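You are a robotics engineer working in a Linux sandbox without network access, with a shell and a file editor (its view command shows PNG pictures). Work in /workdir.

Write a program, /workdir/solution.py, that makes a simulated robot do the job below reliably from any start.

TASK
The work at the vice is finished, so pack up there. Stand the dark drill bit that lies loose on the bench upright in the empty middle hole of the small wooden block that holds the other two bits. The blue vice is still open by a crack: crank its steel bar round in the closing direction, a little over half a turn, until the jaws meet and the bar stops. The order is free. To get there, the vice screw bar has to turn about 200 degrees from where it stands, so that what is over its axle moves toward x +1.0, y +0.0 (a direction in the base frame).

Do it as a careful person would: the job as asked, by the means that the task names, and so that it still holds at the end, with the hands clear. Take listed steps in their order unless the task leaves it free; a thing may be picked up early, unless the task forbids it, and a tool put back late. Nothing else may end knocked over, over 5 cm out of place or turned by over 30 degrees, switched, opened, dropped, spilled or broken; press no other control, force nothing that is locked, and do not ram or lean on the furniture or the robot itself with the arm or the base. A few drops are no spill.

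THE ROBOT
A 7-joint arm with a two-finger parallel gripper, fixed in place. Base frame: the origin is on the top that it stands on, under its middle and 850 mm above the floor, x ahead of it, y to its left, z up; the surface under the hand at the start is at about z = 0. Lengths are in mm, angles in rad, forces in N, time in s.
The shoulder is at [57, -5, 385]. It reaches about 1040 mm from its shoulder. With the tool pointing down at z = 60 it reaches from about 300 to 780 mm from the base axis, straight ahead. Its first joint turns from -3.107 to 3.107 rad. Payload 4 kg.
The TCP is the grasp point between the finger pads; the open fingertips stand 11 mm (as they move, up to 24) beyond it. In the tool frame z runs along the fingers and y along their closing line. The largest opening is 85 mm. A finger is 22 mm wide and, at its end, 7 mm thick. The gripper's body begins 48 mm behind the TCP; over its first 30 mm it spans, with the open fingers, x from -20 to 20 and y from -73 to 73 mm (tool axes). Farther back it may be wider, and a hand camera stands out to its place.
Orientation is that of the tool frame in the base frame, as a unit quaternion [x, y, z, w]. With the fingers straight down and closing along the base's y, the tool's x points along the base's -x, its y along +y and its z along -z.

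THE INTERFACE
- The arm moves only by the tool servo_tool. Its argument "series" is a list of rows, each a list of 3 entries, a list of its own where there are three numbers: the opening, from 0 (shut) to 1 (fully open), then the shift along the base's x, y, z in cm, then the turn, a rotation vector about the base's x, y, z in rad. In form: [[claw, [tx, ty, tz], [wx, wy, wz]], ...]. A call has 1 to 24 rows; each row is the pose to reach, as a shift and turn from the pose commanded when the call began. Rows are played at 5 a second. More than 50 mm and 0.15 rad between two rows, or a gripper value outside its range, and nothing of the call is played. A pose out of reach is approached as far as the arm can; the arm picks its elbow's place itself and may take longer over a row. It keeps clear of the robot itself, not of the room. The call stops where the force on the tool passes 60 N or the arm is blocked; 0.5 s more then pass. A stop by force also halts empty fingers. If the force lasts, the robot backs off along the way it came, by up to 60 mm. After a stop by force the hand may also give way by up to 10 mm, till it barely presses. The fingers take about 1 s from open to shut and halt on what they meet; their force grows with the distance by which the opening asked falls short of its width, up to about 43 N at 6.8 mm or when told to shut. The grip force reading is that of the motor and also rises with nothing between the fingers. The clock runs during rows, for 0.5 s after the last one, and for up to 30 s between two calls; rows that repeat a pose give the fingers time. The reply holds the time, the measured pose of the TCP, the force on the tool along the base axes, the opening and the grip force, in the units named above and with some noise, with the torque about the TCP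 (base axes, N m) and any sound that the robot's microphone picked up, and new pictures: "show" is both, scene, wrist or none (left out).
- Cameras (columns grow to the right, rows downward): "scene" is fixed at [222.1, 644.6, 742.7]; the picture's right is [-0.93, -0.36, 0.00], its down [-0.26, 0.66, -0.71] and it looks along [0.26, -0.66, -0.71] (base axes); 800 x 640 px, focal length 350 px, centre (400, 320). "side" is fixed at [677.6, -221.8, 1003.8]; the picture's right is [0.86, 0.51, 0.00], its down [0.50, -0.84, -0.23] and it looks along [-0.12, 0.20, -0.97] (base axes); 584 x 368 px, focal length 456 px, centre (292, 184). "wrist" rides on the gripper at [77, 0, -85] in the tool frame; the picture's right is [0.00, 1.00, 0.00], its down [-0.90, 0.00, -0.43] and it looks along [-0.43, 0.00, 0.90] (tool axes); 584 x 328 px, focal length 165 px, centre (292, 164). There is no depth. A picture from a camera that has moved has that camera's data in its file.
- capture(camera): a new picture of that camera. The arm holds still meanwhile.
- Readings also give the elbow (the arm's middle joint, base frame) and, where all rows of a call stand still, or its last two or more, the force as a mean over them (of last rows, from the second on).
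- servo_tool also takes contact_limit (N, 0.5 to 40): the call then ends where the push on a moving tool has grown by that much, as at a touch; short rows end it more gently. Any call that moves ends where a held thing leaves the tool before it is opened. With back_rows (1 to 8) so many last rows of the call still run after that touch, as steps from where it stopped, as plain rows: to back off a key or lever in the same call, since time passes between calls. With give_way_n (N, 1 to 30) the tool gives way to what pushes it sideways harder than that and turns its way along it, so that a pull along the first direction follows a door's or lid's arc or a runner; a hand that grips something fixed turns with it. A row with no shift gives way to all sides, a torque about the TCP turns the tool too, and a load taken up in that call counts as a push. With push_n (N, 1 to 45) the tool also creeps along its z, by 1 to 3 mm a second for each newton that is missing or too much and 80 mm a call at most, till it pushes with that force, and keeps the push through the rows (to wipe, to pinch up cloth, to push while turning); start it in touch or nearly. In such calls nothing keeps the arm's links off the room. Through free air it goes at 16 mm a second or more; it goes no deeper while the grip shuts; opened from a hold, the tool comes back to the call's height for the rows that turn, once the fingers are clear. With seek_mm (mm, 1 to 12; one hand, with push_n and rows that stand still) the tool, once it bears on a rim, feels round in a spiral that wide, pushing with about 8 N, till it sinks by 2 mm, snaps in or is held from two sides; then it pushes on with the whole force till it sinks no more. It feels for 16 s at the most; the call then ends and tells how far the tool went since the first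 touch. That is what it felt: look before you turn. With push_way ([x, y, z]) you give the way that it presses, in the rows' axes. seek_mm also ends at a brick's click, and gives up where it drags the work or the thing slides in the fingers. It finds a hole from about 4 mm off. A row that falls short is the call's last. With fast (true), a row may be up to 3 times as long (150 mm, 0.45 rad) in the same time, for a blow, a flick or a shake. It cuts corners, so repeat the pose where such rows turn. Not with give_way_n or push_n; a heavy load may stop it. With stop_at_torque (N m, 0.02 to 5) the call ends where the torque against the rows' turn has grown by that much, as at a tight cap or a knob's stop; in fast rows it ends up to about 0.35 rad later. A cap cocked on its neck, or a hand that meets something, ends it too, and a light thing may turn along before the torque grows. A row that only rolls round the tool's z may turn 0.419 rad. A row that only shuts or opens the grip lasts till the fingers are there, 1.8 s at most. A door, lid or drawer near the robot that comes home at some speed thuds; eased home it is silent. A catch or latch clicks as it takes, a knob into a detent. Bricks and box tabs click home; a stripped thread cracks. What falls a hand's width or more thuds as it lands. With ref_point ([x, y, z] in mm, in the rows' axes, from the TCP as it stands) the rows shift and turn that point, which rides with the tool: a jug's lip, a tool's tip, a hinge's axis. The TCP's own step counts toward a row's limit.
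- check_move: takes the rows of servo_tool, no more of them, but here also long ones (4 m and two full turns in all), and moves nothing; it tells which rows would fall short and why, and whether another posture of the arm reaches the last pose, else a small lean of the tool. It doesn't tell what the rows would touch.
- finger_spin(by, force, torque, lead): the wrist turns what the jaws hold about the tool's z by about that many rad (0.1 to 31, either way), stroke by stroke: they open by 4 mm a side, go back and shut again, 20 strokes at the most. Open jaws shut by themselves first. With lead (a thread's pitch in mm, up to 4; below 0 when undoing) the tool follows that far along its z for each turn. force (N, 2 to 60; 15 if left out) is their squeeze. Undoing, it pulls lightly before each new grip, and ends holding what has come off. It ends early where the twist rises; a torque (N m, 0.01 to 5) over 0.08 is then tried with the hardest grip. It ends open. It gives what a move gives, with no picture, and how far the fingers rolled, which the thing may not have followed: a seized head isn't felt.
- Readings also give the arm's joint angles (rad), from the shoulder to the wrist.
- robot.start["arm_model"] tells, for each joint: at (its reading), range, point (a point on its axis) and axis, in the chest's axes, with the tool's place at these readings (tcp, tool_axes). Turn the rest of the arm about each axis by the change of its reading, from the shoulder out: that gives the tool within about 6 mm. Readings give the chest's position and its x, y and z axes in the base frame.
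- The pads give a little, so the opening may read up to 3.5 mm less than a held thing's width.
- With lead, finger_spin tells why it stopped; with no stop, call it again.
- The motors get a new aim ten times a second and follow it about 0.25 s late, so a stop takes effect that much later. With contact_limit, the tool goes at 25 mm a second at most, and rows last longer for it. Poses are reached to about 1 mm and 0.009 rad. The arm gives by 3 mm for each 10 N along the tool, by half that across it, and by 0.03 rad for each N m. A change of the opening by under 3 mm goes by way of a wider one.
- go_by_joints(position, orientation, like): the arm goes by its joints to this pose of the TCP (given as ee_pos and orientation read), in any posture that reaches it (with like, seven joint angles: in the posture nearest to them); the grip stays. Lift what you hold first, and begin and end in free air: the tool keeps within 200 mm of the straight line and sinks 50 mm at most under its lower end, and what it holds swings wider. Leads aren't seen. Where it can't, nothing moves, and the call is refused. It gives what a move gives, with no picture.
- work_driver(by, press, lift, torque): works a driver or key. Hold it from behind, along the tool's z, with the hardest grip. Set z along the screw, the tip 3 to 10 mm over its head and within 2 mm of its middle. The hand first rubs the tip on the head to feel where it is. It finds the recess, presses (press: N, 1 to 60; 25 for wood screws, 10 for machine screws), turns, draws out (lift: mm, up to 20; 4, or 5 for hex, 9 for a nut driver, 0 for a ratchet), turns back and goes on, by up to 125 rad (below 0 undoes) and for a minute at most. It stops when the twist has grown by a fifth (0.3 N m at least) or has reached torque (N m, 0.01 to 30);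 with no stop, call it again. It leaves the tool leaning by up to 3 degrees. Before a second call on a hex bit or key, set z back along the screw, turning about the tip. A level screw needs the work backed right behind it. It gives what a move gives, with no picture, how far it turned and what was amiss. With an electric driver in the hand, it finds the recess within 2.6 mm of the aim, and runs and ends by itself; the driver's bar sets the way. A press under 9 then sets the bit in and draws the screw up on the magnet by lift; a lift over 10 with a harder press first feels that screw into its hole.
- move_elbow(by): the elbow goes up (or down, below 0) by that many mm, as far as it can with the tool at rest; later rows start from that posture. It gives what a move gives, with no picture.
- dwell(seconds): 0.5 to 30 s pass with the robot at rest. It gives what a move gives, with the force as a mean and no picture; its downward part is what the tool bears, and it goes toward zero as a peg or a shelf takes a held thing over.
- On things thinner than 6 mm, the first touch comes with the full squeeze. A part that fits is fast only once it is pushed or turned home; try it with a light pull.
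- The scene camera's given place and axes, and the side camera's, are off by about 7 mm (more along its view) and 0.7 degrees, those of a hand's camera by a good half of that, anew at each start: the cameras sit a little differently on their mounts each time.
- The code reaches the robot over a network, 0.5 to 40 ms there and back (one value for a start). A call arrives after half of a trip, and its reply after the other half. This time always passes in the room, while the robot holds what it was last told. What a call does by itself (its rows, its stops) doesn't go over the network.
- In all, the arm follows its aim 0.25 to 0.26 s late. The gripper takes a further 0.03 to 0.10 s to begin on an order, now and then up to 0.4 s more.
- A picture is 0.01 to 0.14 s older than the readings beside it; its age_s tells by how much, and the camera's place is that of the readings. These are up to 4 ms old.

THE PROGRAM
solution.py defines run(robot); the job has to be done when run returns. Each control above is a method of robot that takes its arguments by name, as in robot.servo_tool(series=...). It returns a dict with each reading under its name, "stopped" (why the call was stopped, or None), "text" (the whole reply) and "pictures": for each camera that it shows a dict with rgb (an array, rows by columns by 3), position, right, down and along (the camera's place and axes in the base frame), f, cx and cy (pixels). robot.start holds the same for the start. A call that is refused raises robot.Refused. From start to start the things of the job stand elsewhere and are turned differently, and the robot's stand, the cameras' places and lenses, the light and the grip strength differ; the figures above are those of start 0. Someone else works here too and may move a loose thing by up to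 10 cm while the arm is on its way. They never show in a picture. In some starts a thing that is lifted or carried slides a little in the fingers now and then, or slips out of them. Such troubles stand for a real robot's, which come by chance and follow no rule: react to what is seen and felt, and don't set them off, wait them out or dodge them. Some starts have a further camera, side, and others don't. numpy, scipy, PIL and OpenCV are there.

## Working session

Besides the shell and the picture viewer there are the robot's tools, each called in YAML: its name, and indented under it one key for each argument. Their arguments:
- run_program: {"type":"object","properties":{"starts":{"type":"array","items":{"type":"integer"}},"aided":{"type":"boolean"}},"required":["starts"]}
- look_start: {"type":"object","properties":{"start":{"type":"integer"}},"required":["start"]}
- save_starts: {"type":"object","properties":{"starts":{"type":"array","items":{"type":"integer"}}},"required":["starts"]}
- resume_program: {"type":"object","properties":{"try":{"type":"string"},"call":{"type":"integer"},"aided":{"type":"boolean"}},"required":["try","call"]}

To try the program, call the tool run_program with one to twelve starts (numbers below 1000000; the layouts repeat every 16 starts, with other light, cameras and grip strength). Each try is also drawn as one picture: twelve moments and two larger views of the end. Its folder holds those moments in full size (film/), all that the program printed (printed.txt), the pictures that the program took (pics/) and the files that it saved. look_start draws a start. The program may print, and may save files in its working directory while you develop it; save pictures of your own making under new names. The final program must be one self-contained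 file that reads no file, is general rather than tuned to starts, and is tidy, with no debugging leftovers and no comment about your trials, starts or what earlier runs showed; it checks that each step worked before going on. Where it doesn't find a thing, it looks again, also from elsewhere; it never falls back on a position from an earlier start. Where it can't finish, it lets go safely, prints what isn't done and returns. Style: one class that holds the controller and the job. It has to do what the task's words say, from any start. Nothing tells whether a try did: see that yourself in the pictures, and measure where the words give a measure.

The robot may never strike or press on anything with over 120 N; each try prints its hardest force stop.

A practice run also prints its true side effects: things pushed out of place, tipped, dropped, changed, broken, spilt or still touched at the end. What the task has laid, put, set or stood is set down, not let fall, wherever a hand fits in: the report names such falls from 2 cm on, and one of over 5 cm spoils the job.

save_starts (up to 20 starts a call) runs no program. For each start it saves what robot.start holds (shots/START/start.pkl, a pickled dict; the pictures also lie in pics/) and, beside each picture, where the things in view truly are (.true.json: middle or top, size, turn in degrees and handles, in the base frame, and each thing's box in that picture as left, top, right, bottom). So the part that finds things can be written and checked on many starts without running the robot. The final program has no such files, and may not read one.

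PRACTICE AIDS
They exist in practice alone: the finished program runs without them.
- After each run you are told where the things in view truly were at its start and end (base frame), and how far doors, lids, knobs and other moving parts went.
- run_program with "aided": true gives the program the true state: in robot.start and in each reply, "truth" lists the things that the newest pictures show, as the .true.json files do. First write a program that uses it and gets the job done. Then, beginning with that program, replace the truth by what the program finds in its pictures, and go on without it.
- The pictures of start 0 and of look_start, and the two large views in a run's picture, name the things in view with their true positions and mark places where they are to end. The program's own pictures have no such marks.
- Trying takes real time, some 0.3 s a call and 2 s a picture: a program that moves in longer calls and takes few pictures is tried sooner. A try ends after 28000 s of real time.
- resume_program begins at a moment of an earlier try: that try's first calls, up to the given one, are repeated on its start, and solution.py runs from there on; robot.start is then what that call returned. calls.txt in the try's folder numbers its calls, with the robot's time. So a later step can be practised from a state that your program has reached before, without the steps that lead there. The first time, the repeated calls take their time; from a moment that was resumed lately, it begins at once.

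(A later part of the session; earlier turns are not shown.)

```bash
cd /workdir && ls && cat build.sh && wc -l p1_head.py p2a.py p2b.py p3a.py p3b.py && cat p1_head.py
```

```text
build.sh
cache.py
crop.py
devlib.py
e1.py
e2.py
e3.py
e4.py
e5.py
e6.py
e7.py
e8.py
e9.py
ed.py
fs.py
keep_017.py
keep_dev_017.py
mont.py
p1_head.py
p2a.py
p2b.py
p3a.py
p3b.py
pics
pv.py
rl.py
runs
shots
sn.py
solution.py
start0
summ.py
t1.py
t10.py
t11.py
t12.py
t13.py
t14.py
t2.py
t3.py
t4.py
t5.py
t6.py
t7.py
t8.py
t9.py
v
vis1.py
wrap.py
x1.py
xb.sh
xdrop.py
#!/bin/sh
cd /workdir; cat p1_head.py p2a.py p2b.py p3a.py p3b.py > solution.py
[ -n "$2" ] && cat $2 >> solution.py
[ "$1" = dev ] && cat wrap.py >> solution.py
python3 -c "import solution"
  149 p1_head.py
  145 p2a.py
  284 p2b.py
  185 p3a.py
  405 p3b.py
 1168 total
"""Pack up at the vice: stand the loose drill bit in its block and crank the vice shut.

Lengths are in mm and angles in degrees. The hand's closing line is always level, so its
attitude is a heading (the way its camera faces) and a tilt (of the fingers toward the heading).
"""
from types import SimpleNamespace

import cv2
import numpy as np
from scipy import linalg, ndimage, optimize
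from scipy.spatial.transform import Rotation

UP = np.array([0.0, 0.0, 1.0])

# The stretch of bench that is searched (middle and half sizes), and camera poses that cover it.
BENCH = (np.array([620.0, -220.0, 0.0]), 380.0, 460.0)
SURVEYS = np.array([
    [(540, -480, 340, 90, -8), (540, -330, 340, 90, -8), (540, -180, 340, 90, -8), (540, -30, 340, 90, -8),
     (600, 130, 340, 90, -8), (700, 170, 330, 170, -25), (680, -20, 330, 180, -15), (700, -200, 320, 220, -8),
     (620, -380, 320, 230, -15)],
    [(450, -380, 310, 270, -8), (460, -220, 310, 270, -8), (480, -50, 310, 270, -8), (520, 120, 310, 270, -8),
     (720, 90, 300, 190, -25), (740, -90, 300, 180, -20), (700, -260, 300, 160, -20), (620, -420, 300, 130, -20),
     (600, -240, 300, 90, -8)]], float)
SAFE_HEIGHT, CARRY_HEIGHT = 200.0, 58.0

# The arm: its shoulder, and how far from that the wrist gets with some ease.
SHOULDER, WRIST_REACH = np.array([60.0, 0.0, 385.0]), 710.0

# The hand, in the tool frame: wrist, camera, fingertips, and where the pads hold the bit and the bar's ball.
TCP = np.zeros(3)
WRIST = np.array([0.0, 0.0, -310.0])
CAMERA = np.array([77.0, 0.0, -85.0])
TIPS = np.array([0.0, 0.0, 24.0])
PADS = np.array([0.0, 0.0, 11.0])
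BALL = np.array([0.0, 0.0, 6.0])
FULL_GAP, BIT_GAP, BALL_GAP = 85.0, 16.0, 36.0

# The things of the job.
BIT_LENGTH, BIT_RADIUS = 94.0, 3.0
BLOCK = (120.0, 40.0, 30.0)
HOLE_WIDTH, HOLE_DEPTH, HOLE_PITCH, STANDING_TOP = 7.0, 22.0, 42.0, 115.0
OFFCUT = (200.0, 90.0, 35.0)
BAR_ARM, BALL_WIDTH = 76.0, 12.0
VICE = (190.0, 260.0, 130.0)
CLOSING_WAY = np.array([1.0, 0.0, 0.0])
CLOSING_TURN = 200.0

# Past this angle over the hub the hand that holds a ball would meet the vice's jaw.
LAST_ANGLE = 52.0

# The bit is laid over the offcut's edge so that the tilted hand can take it by the tip.
OVERHANG, TAKING_TILT = 36.0, -50.0

# The hole's play is less than the arm's, so the bit is tried at these offsets from it.
PROBES = [(0.0, 0.0), (0.0, 0.0), (0.8, 0.0), (-0.8, 0.0), (0.0, 0.8), (0.0, -0.8)]

# How many seconds each part of the job is kept at.
VICE_PATIENCE, BIT_PATIENCE = 400.0, 1800.0


# ---------------------------------------------------------------- geometry

def unit(v):
    return v / np.maximum(np.linalg.norm(v, axis=-1, keepdims=True), 1e-9)


def wrap(angle):
    return (angle + 180.0) % 360.0 - 180.0


def direction(bearing, pitch=0.0):
    b, p = np.radians(np.broadcast_arrays(bearing, pitch))
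    return np.stack([np.cos(b) * np.cos(p), np.sin(b) * np.cos(p), np.sin(p)], -1)


def bearing_of(v):
    return float(np.degrees(np.arctan2(v[1], v[0])))


def pitch_of(v):
    return float(np.degrees(np.arctan2(v[2], np.hypot(v[0], v[1]))))


def at_height(point, z):
    return np.array([point[0], point[1], z], float)


def attitude(heading, tilt):
    """The tool's axes, as columns, for a heading and a tilt."""
    y, z = direction(heading + 90.0), direction(heading, tilt - 90.0)
    return np.column_stack([np.cross(y, z), y, z])


def make_pose(position, heading, tilt=0.0):
    """Position, heading and tilt; of the headings a turn apart, the one in the wrist's range."""
    azimuth = bearing_of(position)
    return np.r_[position, azimuth + (heading - azimuth) % 360.0, tilt]


def tcp_pose(pose, point):
    """The TCP's pose when a point that rides with the tool has the given one."""
    return np.r_[pose[:3] - attitude(*pose[3:]) @ point, pose[3:]]


def path(corners, point=TCP, step=45.0):
    """Closely spaced poses of the TCP that take a point of the tool straight from pose to pose."""
    poses = []
    for start, goal in zip(corners, corners[1:]):
        turn = np.linalg.norm(goal[3:] - start[3:])
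        way = np.linalg.norm(goal[:3] - start[:3])
        count = int(max(way / step, (way + np.radians(turn) * np.linalg.norm(point)) / 45.0, turn / 7.0)) + 1
        poses += [tcp_pose(pose, point) for pose in np.linspace(start, goal, count + 1)[1:]]
    return np.array(poses)


def aim(camera, target, heading):
    """The pose of the camera that has the target well clear of the fingers."""
    way = target - camera
    return make_pose(camera, heading, np.degrees(np.arctan2(way @ direction(heading), -way[2])) - 8.0)


def overreach(pose, point):
    """How much too far from the shoulder the wrist is when a point of the tool has this pose."""
    return np.linalg.norm(tcp_pose(pose, point - WRIST)[:3] - SHOULDER) - WRIST_REACH


def raised(pose, by):
    return pose + [0.0, 0.0, by, 0.0, 0.0]


def hand_points(gap):
    """Points of the outside of the fingers, the gripper's body and the camera, in the tool frame."""
    slices = [(0, 11, gap / 2 + 7, 24), (0, 11, gap / 2 + 10, -5), (0, 18, gap / 2 + 30, -30), (0, 20, 65, -60),
              (0, 45, 45, -110), (80, 18, 45, -75)]
    return np.array([(middle + i * x, j * y, z) for middle, x, y, z in slices
                     for i in (-1, 0, 1) for j in (-1, -0.5, 0, 0.5, 1)])


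def swept(poses, points):
    """Where points that ride with the tool are at poses of the TCP."""
    return np.array([pose[:3] + points @ attitude(*pose[3:]).T for pose in poses])


def level_grid(centre, half_x, half_y, step, bearing=0.0):
    """Points of a level rectangle, as rows along its own y and columns along its own x."""
    xs, ys = (np.arange(-round(h / step), round(h / step) + 1) * step for h in (half_x, half_y))
    return centre + xs[None, :, None] * direction(bearing) + ys[:, None, None] * direction(bearing + 90.0)
```

```bash
cd /workdir && cat p2a.py
```

```text
# ---------------------------------------------------------------- pictures

WARM, GREY, YELLOW, HUE, BUSY, CLEAR = range(6)


def make_view(picture, gap, mount):
    """A wrist picture with its camera and its tones; CLEAR is 1 where the fingers don't hide the room."""
    rgb = picture["rgb"].astype(np.float32)
    shut = np.array([(0, 174), (16, 174), (24, 212), (66, 218), (250, 328)])
    wide = np.array([(0, 268), (46, 268), (52, 184), (82, 184), (112, 222), (175, 228), (268, 328)])
    if gap > 0.8 * FULL_GAP:
        half = wide
    else:
        half = shut + np.array([0, 0.8, 0.9, 1.2, 0.4])[:, None] * [gap, 0]
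    outline = np.vstack([half, half[::-1] * [-1, 1]]) + [picture["cx"], 0]
    clear = np.ones(rgb.shape[:2], np.float32)
    cv2.fillPoly(clear, [outline.astype(np.int32)], 0)
    red, green, blue = rgb.transpose(2, 0, 1)
    tones = [np.log(np.maximum(tone, 0.0) + 10.0) for tone in (red - blue, rgb.mean(2), green - 0.7 * blue)]
    tones.append((red - green) / (np.abs(red - blue) + 8.0))
    slopes = np.gradient(np.log(blur(rgb, 0.6) + 15.0), axis=(0, 1))
    tones.append(np.tanh(np.sqrt(np.square(slopes).sum(0).mean(2)) / 0.08))
    axes = np.column_stack([picture[k] for k in ("right", "down", "along")])
    view = SimpleNamespace(
        rgb=rgb, tones=np.dstack(tones + [clear]), f=picture["f"], centre=np.array([picture["cx"], picture["cy"]]) - 0.5,
        given_pos=np.array(picture["position"], float), given_axes=Rotation.from_matrix(axes).as_matrix())
    remount(view, mount)
    return view


def remount(view, mount):
    """Apply the camera's offset on its mount: a shift, and a turn in hundredths of a radian."""
    view.pos = view.given_pos + view.given_axes @ mount[:3]
    view.axes = view.given_axes @ Rotation.from_rotvec(mount[3:] / 100.0).as_matrix()


def project(view, points):
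    c = (points - view.pos) @ view.axes
    return c[..., :2] / np.maximum(c[..., 2:], 1e-3) * view.f + view.centre


def on_level(view, pixels, z):
    d = (pixels - view.centre) / view.f
    d = np.concatenate([d, np.ones_like(d[..., :1])], -1) @ view.axes.T
    return view.pos + d * (z - view.pos[2]) / d[..., 2:]


def sample(view, points, image=None):
    """The picture's values at points of the room; zero outside the picture."""
    uv = np.clip(project(view, points), -9, 9999).astype(np.float32).reshape(len(points), -1, 2)
    values = cv2.remap(view.tones if image is None else image, uv, None, cv2.INTER_LINEAR)
    return values.reshape(points.shape[:-1] + values.shape[2:])


def seen(values):
    return values[..., CLEAR] > 0.99


def steepness(view, points):
    return np.maximum(unit(view.pos - points)[..., 2], 0.0)


def blur(image, sigma):
    return cv2.GaussianBlur(image, (0, 0), sigma)


def peak_offset(before, top, after):
    return 0.5 * (before - after) / min(before - 2.0 * top + after, -1e-9)


def calibrate(views, bench):
    """The camera's offset on its mount, from the grain of the bench as the views share it."""
    def matches(step, reach, half=12):
        grid = level_grid(*bench, step)
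        grains, usable, pairs = [], [], []
        edge = half + reach
        for view in views:
            values = sample(view, grid)
            grains.append(blur(values[..., GREY], 1.0) - blur(values[..., GREY], 4.0))
            near = seen(values) & (np.linalg.norm(grid - view.pos, axis=2) < 1.5 * view.pos[2])
            usable.append(ndimage.minimum_filter(near, 2 * edge + 5, mode="constant"))
        for i, first in enumerate(views):
            plain = ndimage.maximum_filter(np.abs(grains[i]), 2 * half + 5) < 0.35
            for j, second in enumerate(views[:i]):
                found = []
                for r, c in np.argwhere((usable[i] & usable[j] & plain)[::14, ::14]) * 14:
                    fit = cv2.matchTemplate(grains[j][r - edge:r + edge + 1, c - edge:c + edge + 1],
                                            grains[i][r - half:r + half + 1, c - half:c + half + 1],
                                            cv2.TM_CCOEFF_NORMED)
                    _, top, _, (x, y) = cv2.minMaxLoc(fit)
                    if top > 0.7 and 0 < min(x, y) and max(x, y) < 2 * reach:
                        shift = [x - reach + peak_offset(*fit[y, x - 1:x + 2]),
                                 y - reach + peak_offset(*fit[y - 1:y + 2, x]), 0.0]
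                        found.append((grid[r, c], grid[r, c] + step * np.array(shift)))
                if found:
                    found = np.array(found)
                    pairs.append((first, project(first, found[:, 0]), second, project(second, found[:, 1])))
        return pairs

    def misfit(mount, pairs, scale):
        for view in views:
            remount(view, mount)
        gaps = [(on_level(a, u, 0.0) - on_level(b, w, 0.0))[:, :2].ravel() / scale for a, u, b, w in pairs]
        return np.concatenate([np.sign(g) * np.sqrt(np.log1p(g * g)) for g in gaps] + [mount / [4, 4, 6, 1, 1, 1]])

    mount = np.zeros(6)
    for step, reach, scale in ((2.0, 9, 2.0), (1.5, 3, 0.4)):
        mount = optimize.least_squares(misfit, mount, args=(matches(step, reach), scale)).x
        misfit(mount, [], scale)
    return mount


def height_map(views, bench, step=4.0):
    """For each cell of the bench, the height at which the views agree best and don't see bare bench."""
    grid = level_grid(*bench, step)
    levels = np.arange(0.0, 170.0, 6.0)
    middle = np.array([sample(view, level_grid(bench[0], 250.0, 250.0, 10.0)) for view in views])
    usual = np.median(middle[seen(middle)], 0)
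    images = []
    for view in views:
        light = np.log(blur(view.rgb, 0.8) + 15.0)
        bare = (np.abs(view.tones - usual)[..., [GREY, HUE]] < [0.4, 0.12]).all(2)
        images.append(np.dstack([2.0 * (light[..., 1] - blur(light[..., 1], 4.0)), 0.5 * light[..., 1],
                                 light[..., 0] - light[..., 2], bare, view.tones[..., CLEAR]]))
    costs = []
    for z in levels:
        values = np.array([sample(view, grid + z * UP, image) for view, image in zip(views, images)])
        weight = (values[..., 4] > 0.99) * np.array([steepness(view, grid + z * UP) for view in views]) ** 4 + 1e-6
        total, cost = np.full(grid.shape[:2], 0.02), np.full(grid.shape[:2], 0.02 * 0.4)
        for i in range(len(views)):
            for j in range(i):
                both = weight[i] * weight[j]
                total += both
                cost += both * np.minimum(np.abs(values[i, ..., :3] - values[j, ..., :3]).sum(-1), 0.4)
        through = (weight * values[..., 3]).sum(0) / weight.sum(0)
        costs.append(blur(cost / total + min(z / 600.0, 0.2) * through, 1.3) + 2e-4 * z)
    heights = ndimage.grey_opening(ndimage.median_filter(levels[np.argmin(costs, 0)], 3), size=4)
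    return SimpleNamespace(origin=grid[0, 0, :2], step=step, heights=heights)


def height_under(terrain, points):
    cells = (points[..., :2] - terrain.origin) / terrain.step
    return ndimage.map_coordinates(terrain.heights, [cells[..., 1], cells[..., 0]], order=0)
```

```bash
cd /workdir && cat p2b.py
```

```text
# ---------------------------------------------------------------- finding things

def climb(score, start, spread, rounds=14, tries=60):
    """Improve a guess by trying ever smaller changes of it; gives the best guess and its score."""
    random = np.random.default_rng(0)
    best = np.array(start, float)
    for k in range(rounds):
        trials = best + random.normal(size=(tries, len(best))) * spread * 0.78 ** k * random.random((tries, 1))
        trials[0] = best
        scores = score(trials)
        best = trials[scores.argmax()]
    return best, float(scores.max())


def turned_peaks(flat, centre, step, turn, score, count):
    """The best places and bearings for a pattern, which score() seeks along the rows of a level picture."""
    middle = len(flat) // 2
    peaks = []
    for bearing in np.arange(0.0, 180.0, turn):
        turning = cv2.getRotationMatrix2D((middle, middle), bearing, 1.0)
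        scores = score(cv2.warpAffine(flat, turning, flat.shape[:2], borderMode=cv2.BORDER_REPLICATE))
        for r, c in np.argwhere((scores > 0.1) & (scores == cv2.dilate(scores, np.ones((7, 31))))):
            place = centre + step * ((c - middle) * direction(bearing) + (r - middle) * direction(bearing + 90.0))
            if np.hypot(r - middle, c - middle) < middle - 10:
                peaks.append((scores[r, c], place, bearing))
    best = []
    for _, place, bearing in sorted(peaks, key=lambda peak: -peak[0]):
        if all(np.linalg.norm(place - other) > 20.0 for other, _ in best):
            best.append((place, bearing))
            if len(best) == count:
                break
    return best


def outline_fit(views, size, guesses):
    """How well the outline of a wooden box fits at each guess (x, y, bearing)."""
    centres = np.c_[guesses[:, :2], np.zeros(len(guesses))]
    total, weights = np.zeros((4, len(guesses))), np.full((4, len(guesses)), 0.05)
    for view in views:
        for side in range(4):
            outward, along = direction(guesses[:, 2] + 90.0 * side), direction(guesses[:, 2] + 90.0 * side + 90.0)
            middle = centres + outward * size[side % 2] / 2.0
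            facing = ((view.pos - middle) * outward).sum(1) > 0.0
            middle[:, 2] = np.where(facing, 0.0, size[2])
            across = unit(np.cross(along, view.pos - middle)) * np.linalg.norm(view.pos - middle, axis=1)[:, None] / view.f
            points = middle[:, None] + along[:, None] * np.linspace(-0.42, 0.42, 14)[:, None] * size[1 - side % 2]
            values = sample(view, points[:, :, None] + across[:, None, None] * np.array([-2.0, -0.7, 0.7, 2.0])[:, None])
            yellow = np.exp(values[..., YELLOW])
            edge = (yellow @ [1.0, 1.0, -1.0, -1.0]) / yellow.sum(-1)
            weight = seen(values).all(-1) * (steepness(view, middle) ** 2 * np.where(facing, 0.3, 1.0))[:, None]
            total[side] += (weight * edge).mean(1)
            weights[side] += weight.mean(1)
    sides = total / weights
    return (2.0 * sides.mean(0) + sides.min(0)) / 3.0


def fit_box(views, size, centre, bearing, spread=4.0):
    best, score = climb(lambda guesses: outline_fit(views, size, guesses), [*centre[:2], bearing], spread)
    return SimpleNamespace(top=at_height(best, size[2]), bearing=best[2], size=size, score=score)


def find_box(views, size, centre, reach, step=2.5):
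    """The wooden box of this size: its top is yellow from every side, and the bench round it isn't."""
    grid = level_grid(at_height(centre, size[2]), reach, reach, step)
    values = np.array([sample(view, grid) for view in views])
    usable = seen(values) & np.array([steepness(view, grid) > 0.7 for view in views])
    flat = np.where(usable, values[..., YELLOW], 9.0).min(0)
    flat[~usable.any(0)] = np.median(flat[usable.any(0)])
    length, width = (round(s / step / 2.0) for s in size[:2])

    def score(turned):
        strips = ((cv2.blur(turned, (2 * length - 3, 3)), width, 0), (cv2.blur(turned, (3, 2 * width - 3)), length, 1))
        sides = [np.roll(strip, way * (half - 2), axis) - np.roll(strip, way * (half + 2), axis)
                 for strip, half, axis in strips for way in (1, -1)]
        return (np.mean(sides, 0) + np.min(sides, 0)) / 2.0

    boxes = [fit_box(views, size, *peak) for peak in turned_peaks(flat, centre, step, 5.0, score, 3)]
    return max((box for box in boxes if box.score > 0.17), key=lambda box: box.score, default=None)


def dark_steel(cuts):
    """How much cuts across a line look like dark steel: colder or far darker than two sides of one hue."""
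    core = (cuts[1] + cuts[2] + cuts[3]) / 3.0
    dip = 0.7 * np.minimum(cuts[0], cuts[4]) + 0.15 * (cuts[0] + cuts[4]) - core
    glare = np.maximum(core[..., GREY] - np.maximum(cuts[0], cuts[4])[..., GREY], 0.0)
    unlike = np.maximum(np.abs(cuts[0] - cuts[4])[..., HUE] - 0.06, 0.0)
    cold = (dip[..., WARM] - 0.4 * dip[..., GREY].clip(0.0)) / 0.25
    return np.tanh(np.maximum(cold, 2.0 * dip[..., GREY] - 1.2).clip(-0.2)) * np.exp(-5.0 * glare - 10.0 * unlike)


def bright_steel(cuts):
    """How much cuts across a line look like bright steel: full of edges, on a calm ground that isn't blue."""
    blue = np.minimum(cuts[0], cuts[4])[..., HUE] < -0.2
    return (cuts[1:4, ..., BUSY].mean(0) - (cuts[0] + cuts[4])[..., BUSY] / 2.0) * np.where(blue, 0.3, 1.0)


# Kinds of rod: their length, the half of it that a hub hides, and where cuts across them are read.
BIT = SimpleNamespace(length=BIT_LENGTH, hub=1.5, step=1.8, across=np.array([-3, -1, 0, 1, 3]), looks=dark_steel)
BAR = SimpleNamespace(length=2.0 * BAR_ARM + 18.0, hub=17.0, step=1.6, across=np.array([-5, -3, 0, 3, 5]), looks=bright_steel)


def cuts_across(view, guesses, along, across):
    """The tones across (first axis) and along (third) rods given as x, y, z, bearing and pitch (second)."""
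    axes = direction(guesses[:, 3], guesses[:, 4])
    points = guesses[:, None, :3] + axes[:, None] * along[:, None]
    sideways = unit(np.cross(axes, guesses[:, :3] - view.pos))[:, None]
    return np.array([sample(view, points + sideways * offset) for offset in across])


def rod_looks(views, kind, guesses, along):
    """How much the views together show this kind of rod, at places along each guess."""
    total, weights = 0.0, 0.5
    for view in views:
        cuts = cuts_across(view, guesses, along, kind.step * kind.across)
        weight = seen(cuts).all(0) * steepness(view, guesses[:, None, :3]) ** 2
        total, weights = total + weight * kind.looks(cuts), weights + weight
    return total / weights


def fit_rod(views, kind, guess, spread):
    half = kind.length / 2.0
    beyond = half + np.array([2.5, 6.0, 9.0, 12.0])
    bare = np.linspace(kind.hub, half - 1.5, 15)
    along = np.r_[beyond, -beyond, bare, -bare]

    def score(guesses):
        looks = rod_looks(views, kind, guesses, along)
        return looks[:, 8:].mean(1) - 0.6 * np.maximum(looks[:, :4].mean(1), looks[:, 4:8].mean(1)).clip(0.0)

    for scale in (spread, spread / 2.0):
        ahead, aside = direction(guess[3], guess[4]), direction(guess[3] + 90.0)
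        slid = guess + np.outer(np.arange(-30.0, 31.0, 1.5), np.r_[ahead, 0.0, 0.0])
        start = slid[score(slid).argmax()]
        ways = scale * linalg.block_diag([ahead, aside, 2.0 * np.cross(ahead, aside)], 1.5, 3.0)
        change, best = climb(lambda changes: score(start + changes @ ways), np.zeros(5), 1.0, rounds=10)
        guess = start + change @ ways
    return SimpleNamespace(centre=guess[:3], axis=direction(guess[3], guess[4]), guess=guess, score=best)


def find_rods(views, kind, centre, reach, levels, count=4):
    """Rods near a place, best first: lines of single views, lifted to the levels that suit the other views."""
    step = kind.step
    pairs = np.array([(a, b) for a in levels for b in levels if abs(a - b) < 0.75 * kind.length])

    def score(turned):
        cuts = np.array([np.roll(turned, k, 0) for k in kind.across])
        return cv2.blur(kind.looks(cuts) * seen(cuts).all(0), (round(0.75 * kind.length / step), 1))

    rough = []
    for view in views:
        middle, span = (centre, reach) if reach < view.pos[2] else (at_height(view.pos, centre[2]), view.pos[2])
        for place, bearing in turned_peaks(sample(view, level_grid(middle, span, span, step)), middle, step, 7.5, score, 6):
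            ends = place + np.outer([-0.5, 0.5], kind.length * direction(bearing))
            ends = view.pos + (ends - view.pos) * ((pairs - view.pos[2]) / (centre[2] - view.pos[2]))[..., None]
            x, y, z = (ends[:, 1] - ends[:, 0]).T
            guesses = np.c_[ends.mean(1), np.degrees([np.arctan2(y, x), np.arctan2(z, np.hypot(x, y))]).T]
            scores = rod_looks(views, kind, guesses, np.linspace(-0.4, 0.4, 9) * kind.length).mean(1)
            if np.linalg.norm(place - centre) < reach:
                rough.append((scores.max(), guesses[scores.argmax()]))
    rods = []
    for _, guess in sorted(rough, key=lambda entry: -entry[0]):
        if len(rods) < count and all(np.linalg.norm(guess[:3] - rod.centre) > 0.3 * kind.length for rod in rods):
            rods.append(fit_rod(views, kind, guess, 3.0))
    return sorted(rods, key=lambda rod: -rod.score)


def tell_ends(views, bit):
    """Point the bit's axis from its plain shank to its fluted tip, and place it by the shank's sharp end."""
    along = np.arange(-60.0, 60.1, 0.5)
    ripple, depth = 0.0, 0.0
    for view in views:
        cuts = cuts_across(view, bit.guess[None], along, np.arange(-6.0, 6.1, 1.0))[:, 0]
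        if seen(cuts).all():
            dips = (cuts[0] + cuts[-1]) / 2.0 - cuts[3:-3]
            shades = dips[..., GREY]
            waves = ndimage.gaussian_filter1d(shades, 3.0) - ndimage.gaussian_filter1d(shades, 12.0)
            ripple, depth = ripple + (waves ** 2).sum(0), depth + (dips[..., WARM] - 0.8 * shades)[2:-2].mean(0)
    if np.isscalar(ripple):
        return None
    behind, ahead = (ripple[np.abs(along - way * 27.0) < 9.0].mean() for way in (-1, 1))
    way = 1 if ahead > behind else -1
    fall = ndimage.gaussian_filter1d(depth[::way], 2.5, order=1)
    near_end = np.abs(along + BIT_LENGTH / 2.0) < 9.0
    shift = along[near_end][fall[near_end].argmax()] + BIT_LENGTH / 2.0
    return SimpleNamespace(centre=bit.centre + way * shift * bit.axis, axis=way * bit.axis, score=bit.score)


def rested(bit):
    """The bit with a small slope taken as none, and no lower than the bench."""
    axis = bit.axis if abs(pitch_of(bit.axis)) > 12.0 else unit(at_height(bit.axis, 0.0))
    lowest = BIT_RADIUS + abs(axis[2]) * BIT_LENGTH / 2.0
    return SimpleNamespace(centre=at_height(bit.centre, max(bit.centre[2], lowest)), axis=axis, score=bit.score)


def find_blue(views, step=6.0):
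    """The middle of the biggest blue thing that stands on the bench."""
    grid = level_grid(at_height(BENCH[0], 60.0), *BENCH[1:], step)
    votes, looks = 0.0, 0.0
    for view in views:
        usable = seen(sample(view, grid)) & (steepness(view, grid) > 0.6)
        red, green, blue = sample(view, grid, view.rgb).transpose(2, 0, 1)
        votes, looks = votes + usable * (blue > 1.3 * red + 8.0), looks + usable
    labels, count = ndimage.label(ndimage.binary_opening((votes >= 2) & (votes > 0.7 * looks), iterations=2))
    if not count:
        return None
    return grid[labels == np.bincount(labels[labels > 0]).argmax()].mean(0)


def refit_bar(views, vice):
    """The bar's hub, which travels with the screw, and its angle from the closing way upward."""
    axle = direction(vice.bearing + 90.0)
    bare = np.linspace(BAR.hub + 5.0, BAR_ARM, 12)

    def score(changes):
        guesses = np.c_[vice.hub + changes[:, :1] * axle, np.full(len(changes), vice.bearing), changes[:, 1]]
        return rod_looks(views, BAR, guesses, np.r_[bare, -bare]).mean(1)

    changes = np.mgrid[-6.0:6.1:1.0, 0.0:180.0:2.0].reshape(2, -1).T
    (shift, angle), _ = climb(score, changes[score(changes).argmax()], np.array([1.0, 2.0]), rounds=6)
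    return vice.hub + shift * axle, angle


def standing_looks(views, foot, low, high):
    """How much the views show an upright bit over this place, between two heights."""
    guess = np.array([[foot[0], foot[1], 0.0, 0.0, 90.0]])
    shifts = np.array([[x, y, 0.0, 0.0, 0.0] for x in (-1.5, 0.0, 1.5) for y in (-1.5, 0.0, 1.5)])
    return rod_looks(views, BIT, guess + shifts, np.linspace(low, high, 16)).mean(1).max()


def hole_filled(view, block):
    """Whether a dark stripe leaves the middle hole across the block's top, the way an upright bit would."""
    away = unit(at_height(block.top - view.pos, 0.0))
    stripe = block.top + np.outer(np.linspace(7.0, 15.0, 7), away)
    cuts = sample(view, stripe[:, None] + np.outer([-7.0, -2.0, -1.0, 0.0, 1.0, 2.0, 7.0], np.cross(UP, away)))[..., GREY]
    return np.median(cuts[:, [0, -1]].max(1) - cuts[:, 1:-1].min(1)) > 0.55


def overhang(bit, box):
    """How far the bit's tip stands out over an edge of the box that it lies square on."""
    for side in range(4):
        outward = direction(box.bearing + 90.0 * side)
        if bit.axis @ outward > 0.95 and abs(bit.centre[2] - box.top[2] - BIT_RADIUS) < 5.0:
            return (bit.centre - box.top) @ outward - box.size[side % 2] / 2.0 + BIT_LENGTH / 2.0
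    return 0.0


def edge_contrast(view, points, outward):
    """How much brighter it is just outside an outline than just inside."""
    ray = unit(points - view.pos)
    pixel = unit(outward - ray * (outward * ray).sum(-1, keepdims=True)) * np.linalg.norm(points - view.pos, axis=-1, keepdims=True) / view.f
    outside, inside = (np.exp(sample(view, points + way * 0.8 * pixel)[..., GREY]) for way in (1, -1))
    return outside - inside


def fit_foot(view, foot, grip):
    """Where the held bit stands on a bright level surface, by the outline of its lower end."""
    toward = unit(at_height(view.pos - foot, 0.0))
    rim = direction(bearing_of(toward) + np.r_[np.full(5, -90.0), np.linspace(-60.0, 60.0, 10), np.full(5, 90.0)])
    rises = np.r_[np.linspace(2.0, 12.0, 5), np.zeros(10), np.linspace(2.0, 12.0, 5)]

    def score(guesses):
        feet = np.c_[guesses, np.full(len(guesses), foot[2])]
        points = feet[:, None] + BIT_RADIUS * rim + unit(grip - feet)[:, None] * rises[:, None]
        contrast = edge_contrast(view, points, rim)
        parts = np.array([contrast[:, part].mean(1) for part in (slice(0, 5), slice(5, 15), slice(15, 20))])
        return parts.mean(0) + parts.min(0)

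    guesses = level_grid(foot, 10.0, 4.0, 0.5, bearing_of(toward)).reshape(-1, 3)[:, :2]
    return at_height(climb(score, guesses[score(guesses).argmax()], 0.5, rounds=6)[0], foot[2])


def fit_hole(view, block):
    """The middle of the dark square mouth of the block's middle hole."""
    outward = np.repeat(direction(block.bearing + 90.0 * np.arange(4)), 5, 0)
    rim = HOLE_WIDTH / 2.0 * outward + np.cross(UP, outward) * np.tile(np.linspace(-2.0, 2.0, 5), 4)[:, None]

    def score(guesses):
        points = np.c_[guesses, np.full(len(guesses), BLOCK[2])][:, None] + rim
        sides = edge_contrast(view, points, outward).reshape(-1, 4, 5).mean(2)
        return sides.mean(1) + sides.min(1)

    guesses = level_grid(block.top, 5.0, 5.0, 0.5).reshape(-1, 3)[:, :2]
    return at_height(climb(score, guesses[score(guesses).argmax()], 0.5, rounds=6)[0], BLOCK[2])
```

```bash
cd /workdir && cat p3a.py
```

```text
# ---------------------------------------------------------------- the robot and its job

class Setback(Exception):
    """A step didn't work as it should."""


class PackUp:
    def __init__(self, robot):
        self.robot = robot
        self.state = robot.start
        self.opening = 1.0
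        self.heading = 180.0    # as last asked for, with its whole turns
        self.mount = None
        self.views = self.terrain = self.block = self.offcut = self.vice = None
        self.expected = None    # where the loose bit should be
        self.rest = None        # the pose of the pads at which the bit was taken by its tip
        self.foot = None        # the shank's end in the tool frame, while the bit is held by its tip

    # ------------------------------------------------------------ readings

    @property
    def pos(self):
        return np.array(self.state["ee_pos"], float)

    @property
    def axes(self):
        return Rotation.from_quat(self.state["orientation"]).as_matrix()

    @property
    def gap(self):
        return self.state["finger_gap"]

    def pose_of(self, point=TCP):
        """The measured pose of a point that rides with the tool."""
        heading = bearing_of(self.axes[:, 1]) - 90.0
        tilt = np.degrees(np.arctan2(self.axes[:, 2] @ direction(heading), -self.axes[2, 2]))
        return np.r_[self.pos + self.axes @ point, self.heading + wrap(heading - self.heading), tilt]

    def holds_bit(self):
        return self.opening == 0.0 and 3.5 < self.gap < 8.5

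    def check_hold(self):
        if not self.holds_bit():
            self.expected, self.foot = SimpleNamespace(centre=at_height(self.pos, 10.0), axis=None), None
            raise Setback("the bit isn't in the fingers")

    # ------------------------------------------------------------ motion

    def rows(self, poses):
        return [[self.opening, ((pose[:3] - self.pos) / 10.0).tolist(),
                 Rotation.from_matrix(attitude(*pose[3:]) @ self.axes.T).as_rotvec().tolist()] for pose in poses]

    def follow(self, poses, **options):
        """Take the TCP through closely spaced poses, and tell whether it got to the last."""
        for part in np.array_split(poses, -(-len(poses) // 16)):
            self.state, self.heading = self.robot.servo_tool(series=self.rows(part), **options), part[-1, 3]
            if self.state["stopped"] or np.linalg.norm(self.pos - part[-1, :3]) > 6.0:
                return False
        return True

    def move(self, *goals, point=TCP, step=45.0, **options):
        """Take a point of the tool straight from goal to goal."""
        return self.follow(path([self.pose_of(point), *goals], point, step), **options)

    def touch(self, goal, point, limit=3.0, step=3.0):
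        """Feel toward a goal, and tell whether something was met before it."""
        return not self.move(goal, point=point, step=step, contact_limit=limit)

    def settle(self, goal, point):
        for _ in range(3):
            if np.linalg.norm((goal - self.pose_of(point))[:3]) > 0.8:
                self.move(goal, point=point)

    def reaches(self, *goals, point=TCP):
        poses = path([self.pose_of(point), *goals], point)
        some = poses[np.unique(np.linspace(0, len(poses) - 1, 24).astype(int))]
        return "would fall short" not in self.robot.check_move(series=self.rows(some))["text"]

    def hold_still(self, rows, **options):
        self.state = self.robot.servo_tool(series=[[self.opening, [0, 0, 0], [0, 0, 0]]] * rows, **options)

    def set_gap(self, gap):
        self.opening = gap / FULL_GAP
        self.hold_still(2)

    def rise(self, z):
        if self.pos[2] < z - 3.0:
            self.move(raised(self.pose_of(), z - self.pos[2]))

    def unwind(self, pose):
        """Go by the joints to a pose high over the bench, into a posture with room to all sides."""
        self.rise(SAFE_HEIGHT + 60.0)
        azimuth = bearing_of(pose)
        like = np.r_[np.radians(azimuth), 0.8, 0.0, 1.3, 0.0, 1.1, np.radians(pose[3] - azimuth - 180.0)]
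        self.state = self.robot.go_by_joints(
            position=pose[:3].tolist(), orientation=Rotation.from_matrix(attitude(*pose[3:])).as_quat().tolist(),
            like=like.tolist())
        self.heading = pose[3]

    def travel(self, goal):
        """Take the empty hand to a pose over everything on the way, and tell whether it got there."""
        def route():
            here = self.pose_of()
            z = max(here[2], goal[2])
            z += max(self.overlap([raised(here, z - here[2]), raised(goal, z - goal[2])]) + 25.0, 0.0)
            return [raised(here, z - here[2]), raised(goal, z - goal[2]), goal]

        if self.state["joint angles"][5] < 0.1 or not self.reaches(*route()):
            self.unwind(make_pose(at_height(unit(goal[:2]) * 550.0, SAFE_HEIGHT + 60.0), bearing_of(goal) + 180.0))
        return self.reaches(*route()) and self.move(*route())

    # ------------------------------------------------------------ room to move

    def ground(self, points):
        """The height of what stands under these points."""
        heights = height_under(self.terrain, points)
        if self.block is not None:
            along, across = (np.abs((points - self.block.top) @ direction(self.block.bearing + a)) for a in (0.0, 90.0))
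            heights = np.where((along < BLOCK[0] / 2.0) & (across < BLOCK[1] / 2.0), BLOCK[2], heights)
            heights = np.where(np.hypot(along - HOLE_PITCH, across) < 16.0, STANDING_TOP, heights)
        if self.vice is not None:
            along, axle = ((points - self.vice.hub) @ direction(self.vice.bearing + a) for a in (0.0, 90.0))
            body = (np.abs(along) < VICE[0] / 2.0) & (np.abs(self.vice.side * axle + 25.0 + VICE[1] / 2.0) < VICE[1] / 2.0)
            heights = np.where(body, np.maximum(heights, VICE[2]), heights)
        return heights

    def overlap(self, corners, load=(), point=TCP):
        """How far the hand and its load would reach into things, along straight moves of a point of the tool."""
        poses = path([corners[0], *corners], point, 10.0)
        points = swept(poses, np.array([*hand_points(self.gap), *load]))
        return (self.ground(points) - points[..., 2]).max()

    # ------------------------------------------------------------ looking

    def look(self):
        self.hold_still(1, show="wrist")
        return make_view(self.state["pictures"]["wrist"], self.gap, np.zeros(6) if self.mount is None else self.mount)

    def look_at(self, target, heading, offsets):
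        """Views of a target from camera places given as (ahead, to the left, up) from it."""
        views = []
        for ahead, left, up in offsets:
            camera = target + ahead * direction(heading) + left * direction(heading + 90.0) + up * UP
            while overreach(aim(camera, target, heading), CAMERA) > -15.0:
                camera = camera + 15.0 * unit(at_height(SHOULDER - camera, 0.0))
            lift = self.overlap([aim(camera, target, heading)], point=CAMERA) + 25.0
            if self.travel(tcp_pose(aim(camera + max(lift, 0.0) * UP, target, heading), CAMERA)):
                views.append(self.look())
        if len(views) < 2:
            raise Setback("a place can't be looked at")
        return views

    def survey(self, camera_poses):
        """Look over the whole bench; note its heights, the bit block and the offcut."""
        self.rise(SAFE_HEIGHT)
        self.set_gap(FULL_GAP)
        self.unwind(tcp_pose(camera_poses[0], CAMERA))
        self.views = []
        for pose in camera_poses:
            self.move(pose, point=CAMERA)
            self.views.append(self.look())
        if self.mount is None:
            self.mount = calibrate(self.views, BENCH)
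        self.terrain = height_map(self.views, BENCH)
        self.offcut = find_box(self.views, OFFCUT, BENCH[0], BENCH[2]) or self.offcut
        self.note_block(self.views, BENCH[0], BENCH[2])

    def note_block(self, views, centre, reach):
        """Find the bit block, with its bearing toward the taller of its two bits."""
        block = find_box(views, BLOCK, centre, reach)
        if block is not None:
            ends = [block.top + way * HOLE_PITCH * direction(block.bearing) for way in (1, -1)]
            block.bearing += 180.0 * np.argmax([standing_looks(views, end, 95.0, 110.0) for end in ends])
            self.block = block
        return block is not None

    def sight(self, search):
        """The result of a search, with the bench surveyed anew as long as it gives none."""
        for camera_poses in SURVEYS[::-1]:
            found = search()
            if found is not None:
                return found
            self.survey(camera_poses)
        return search()
```

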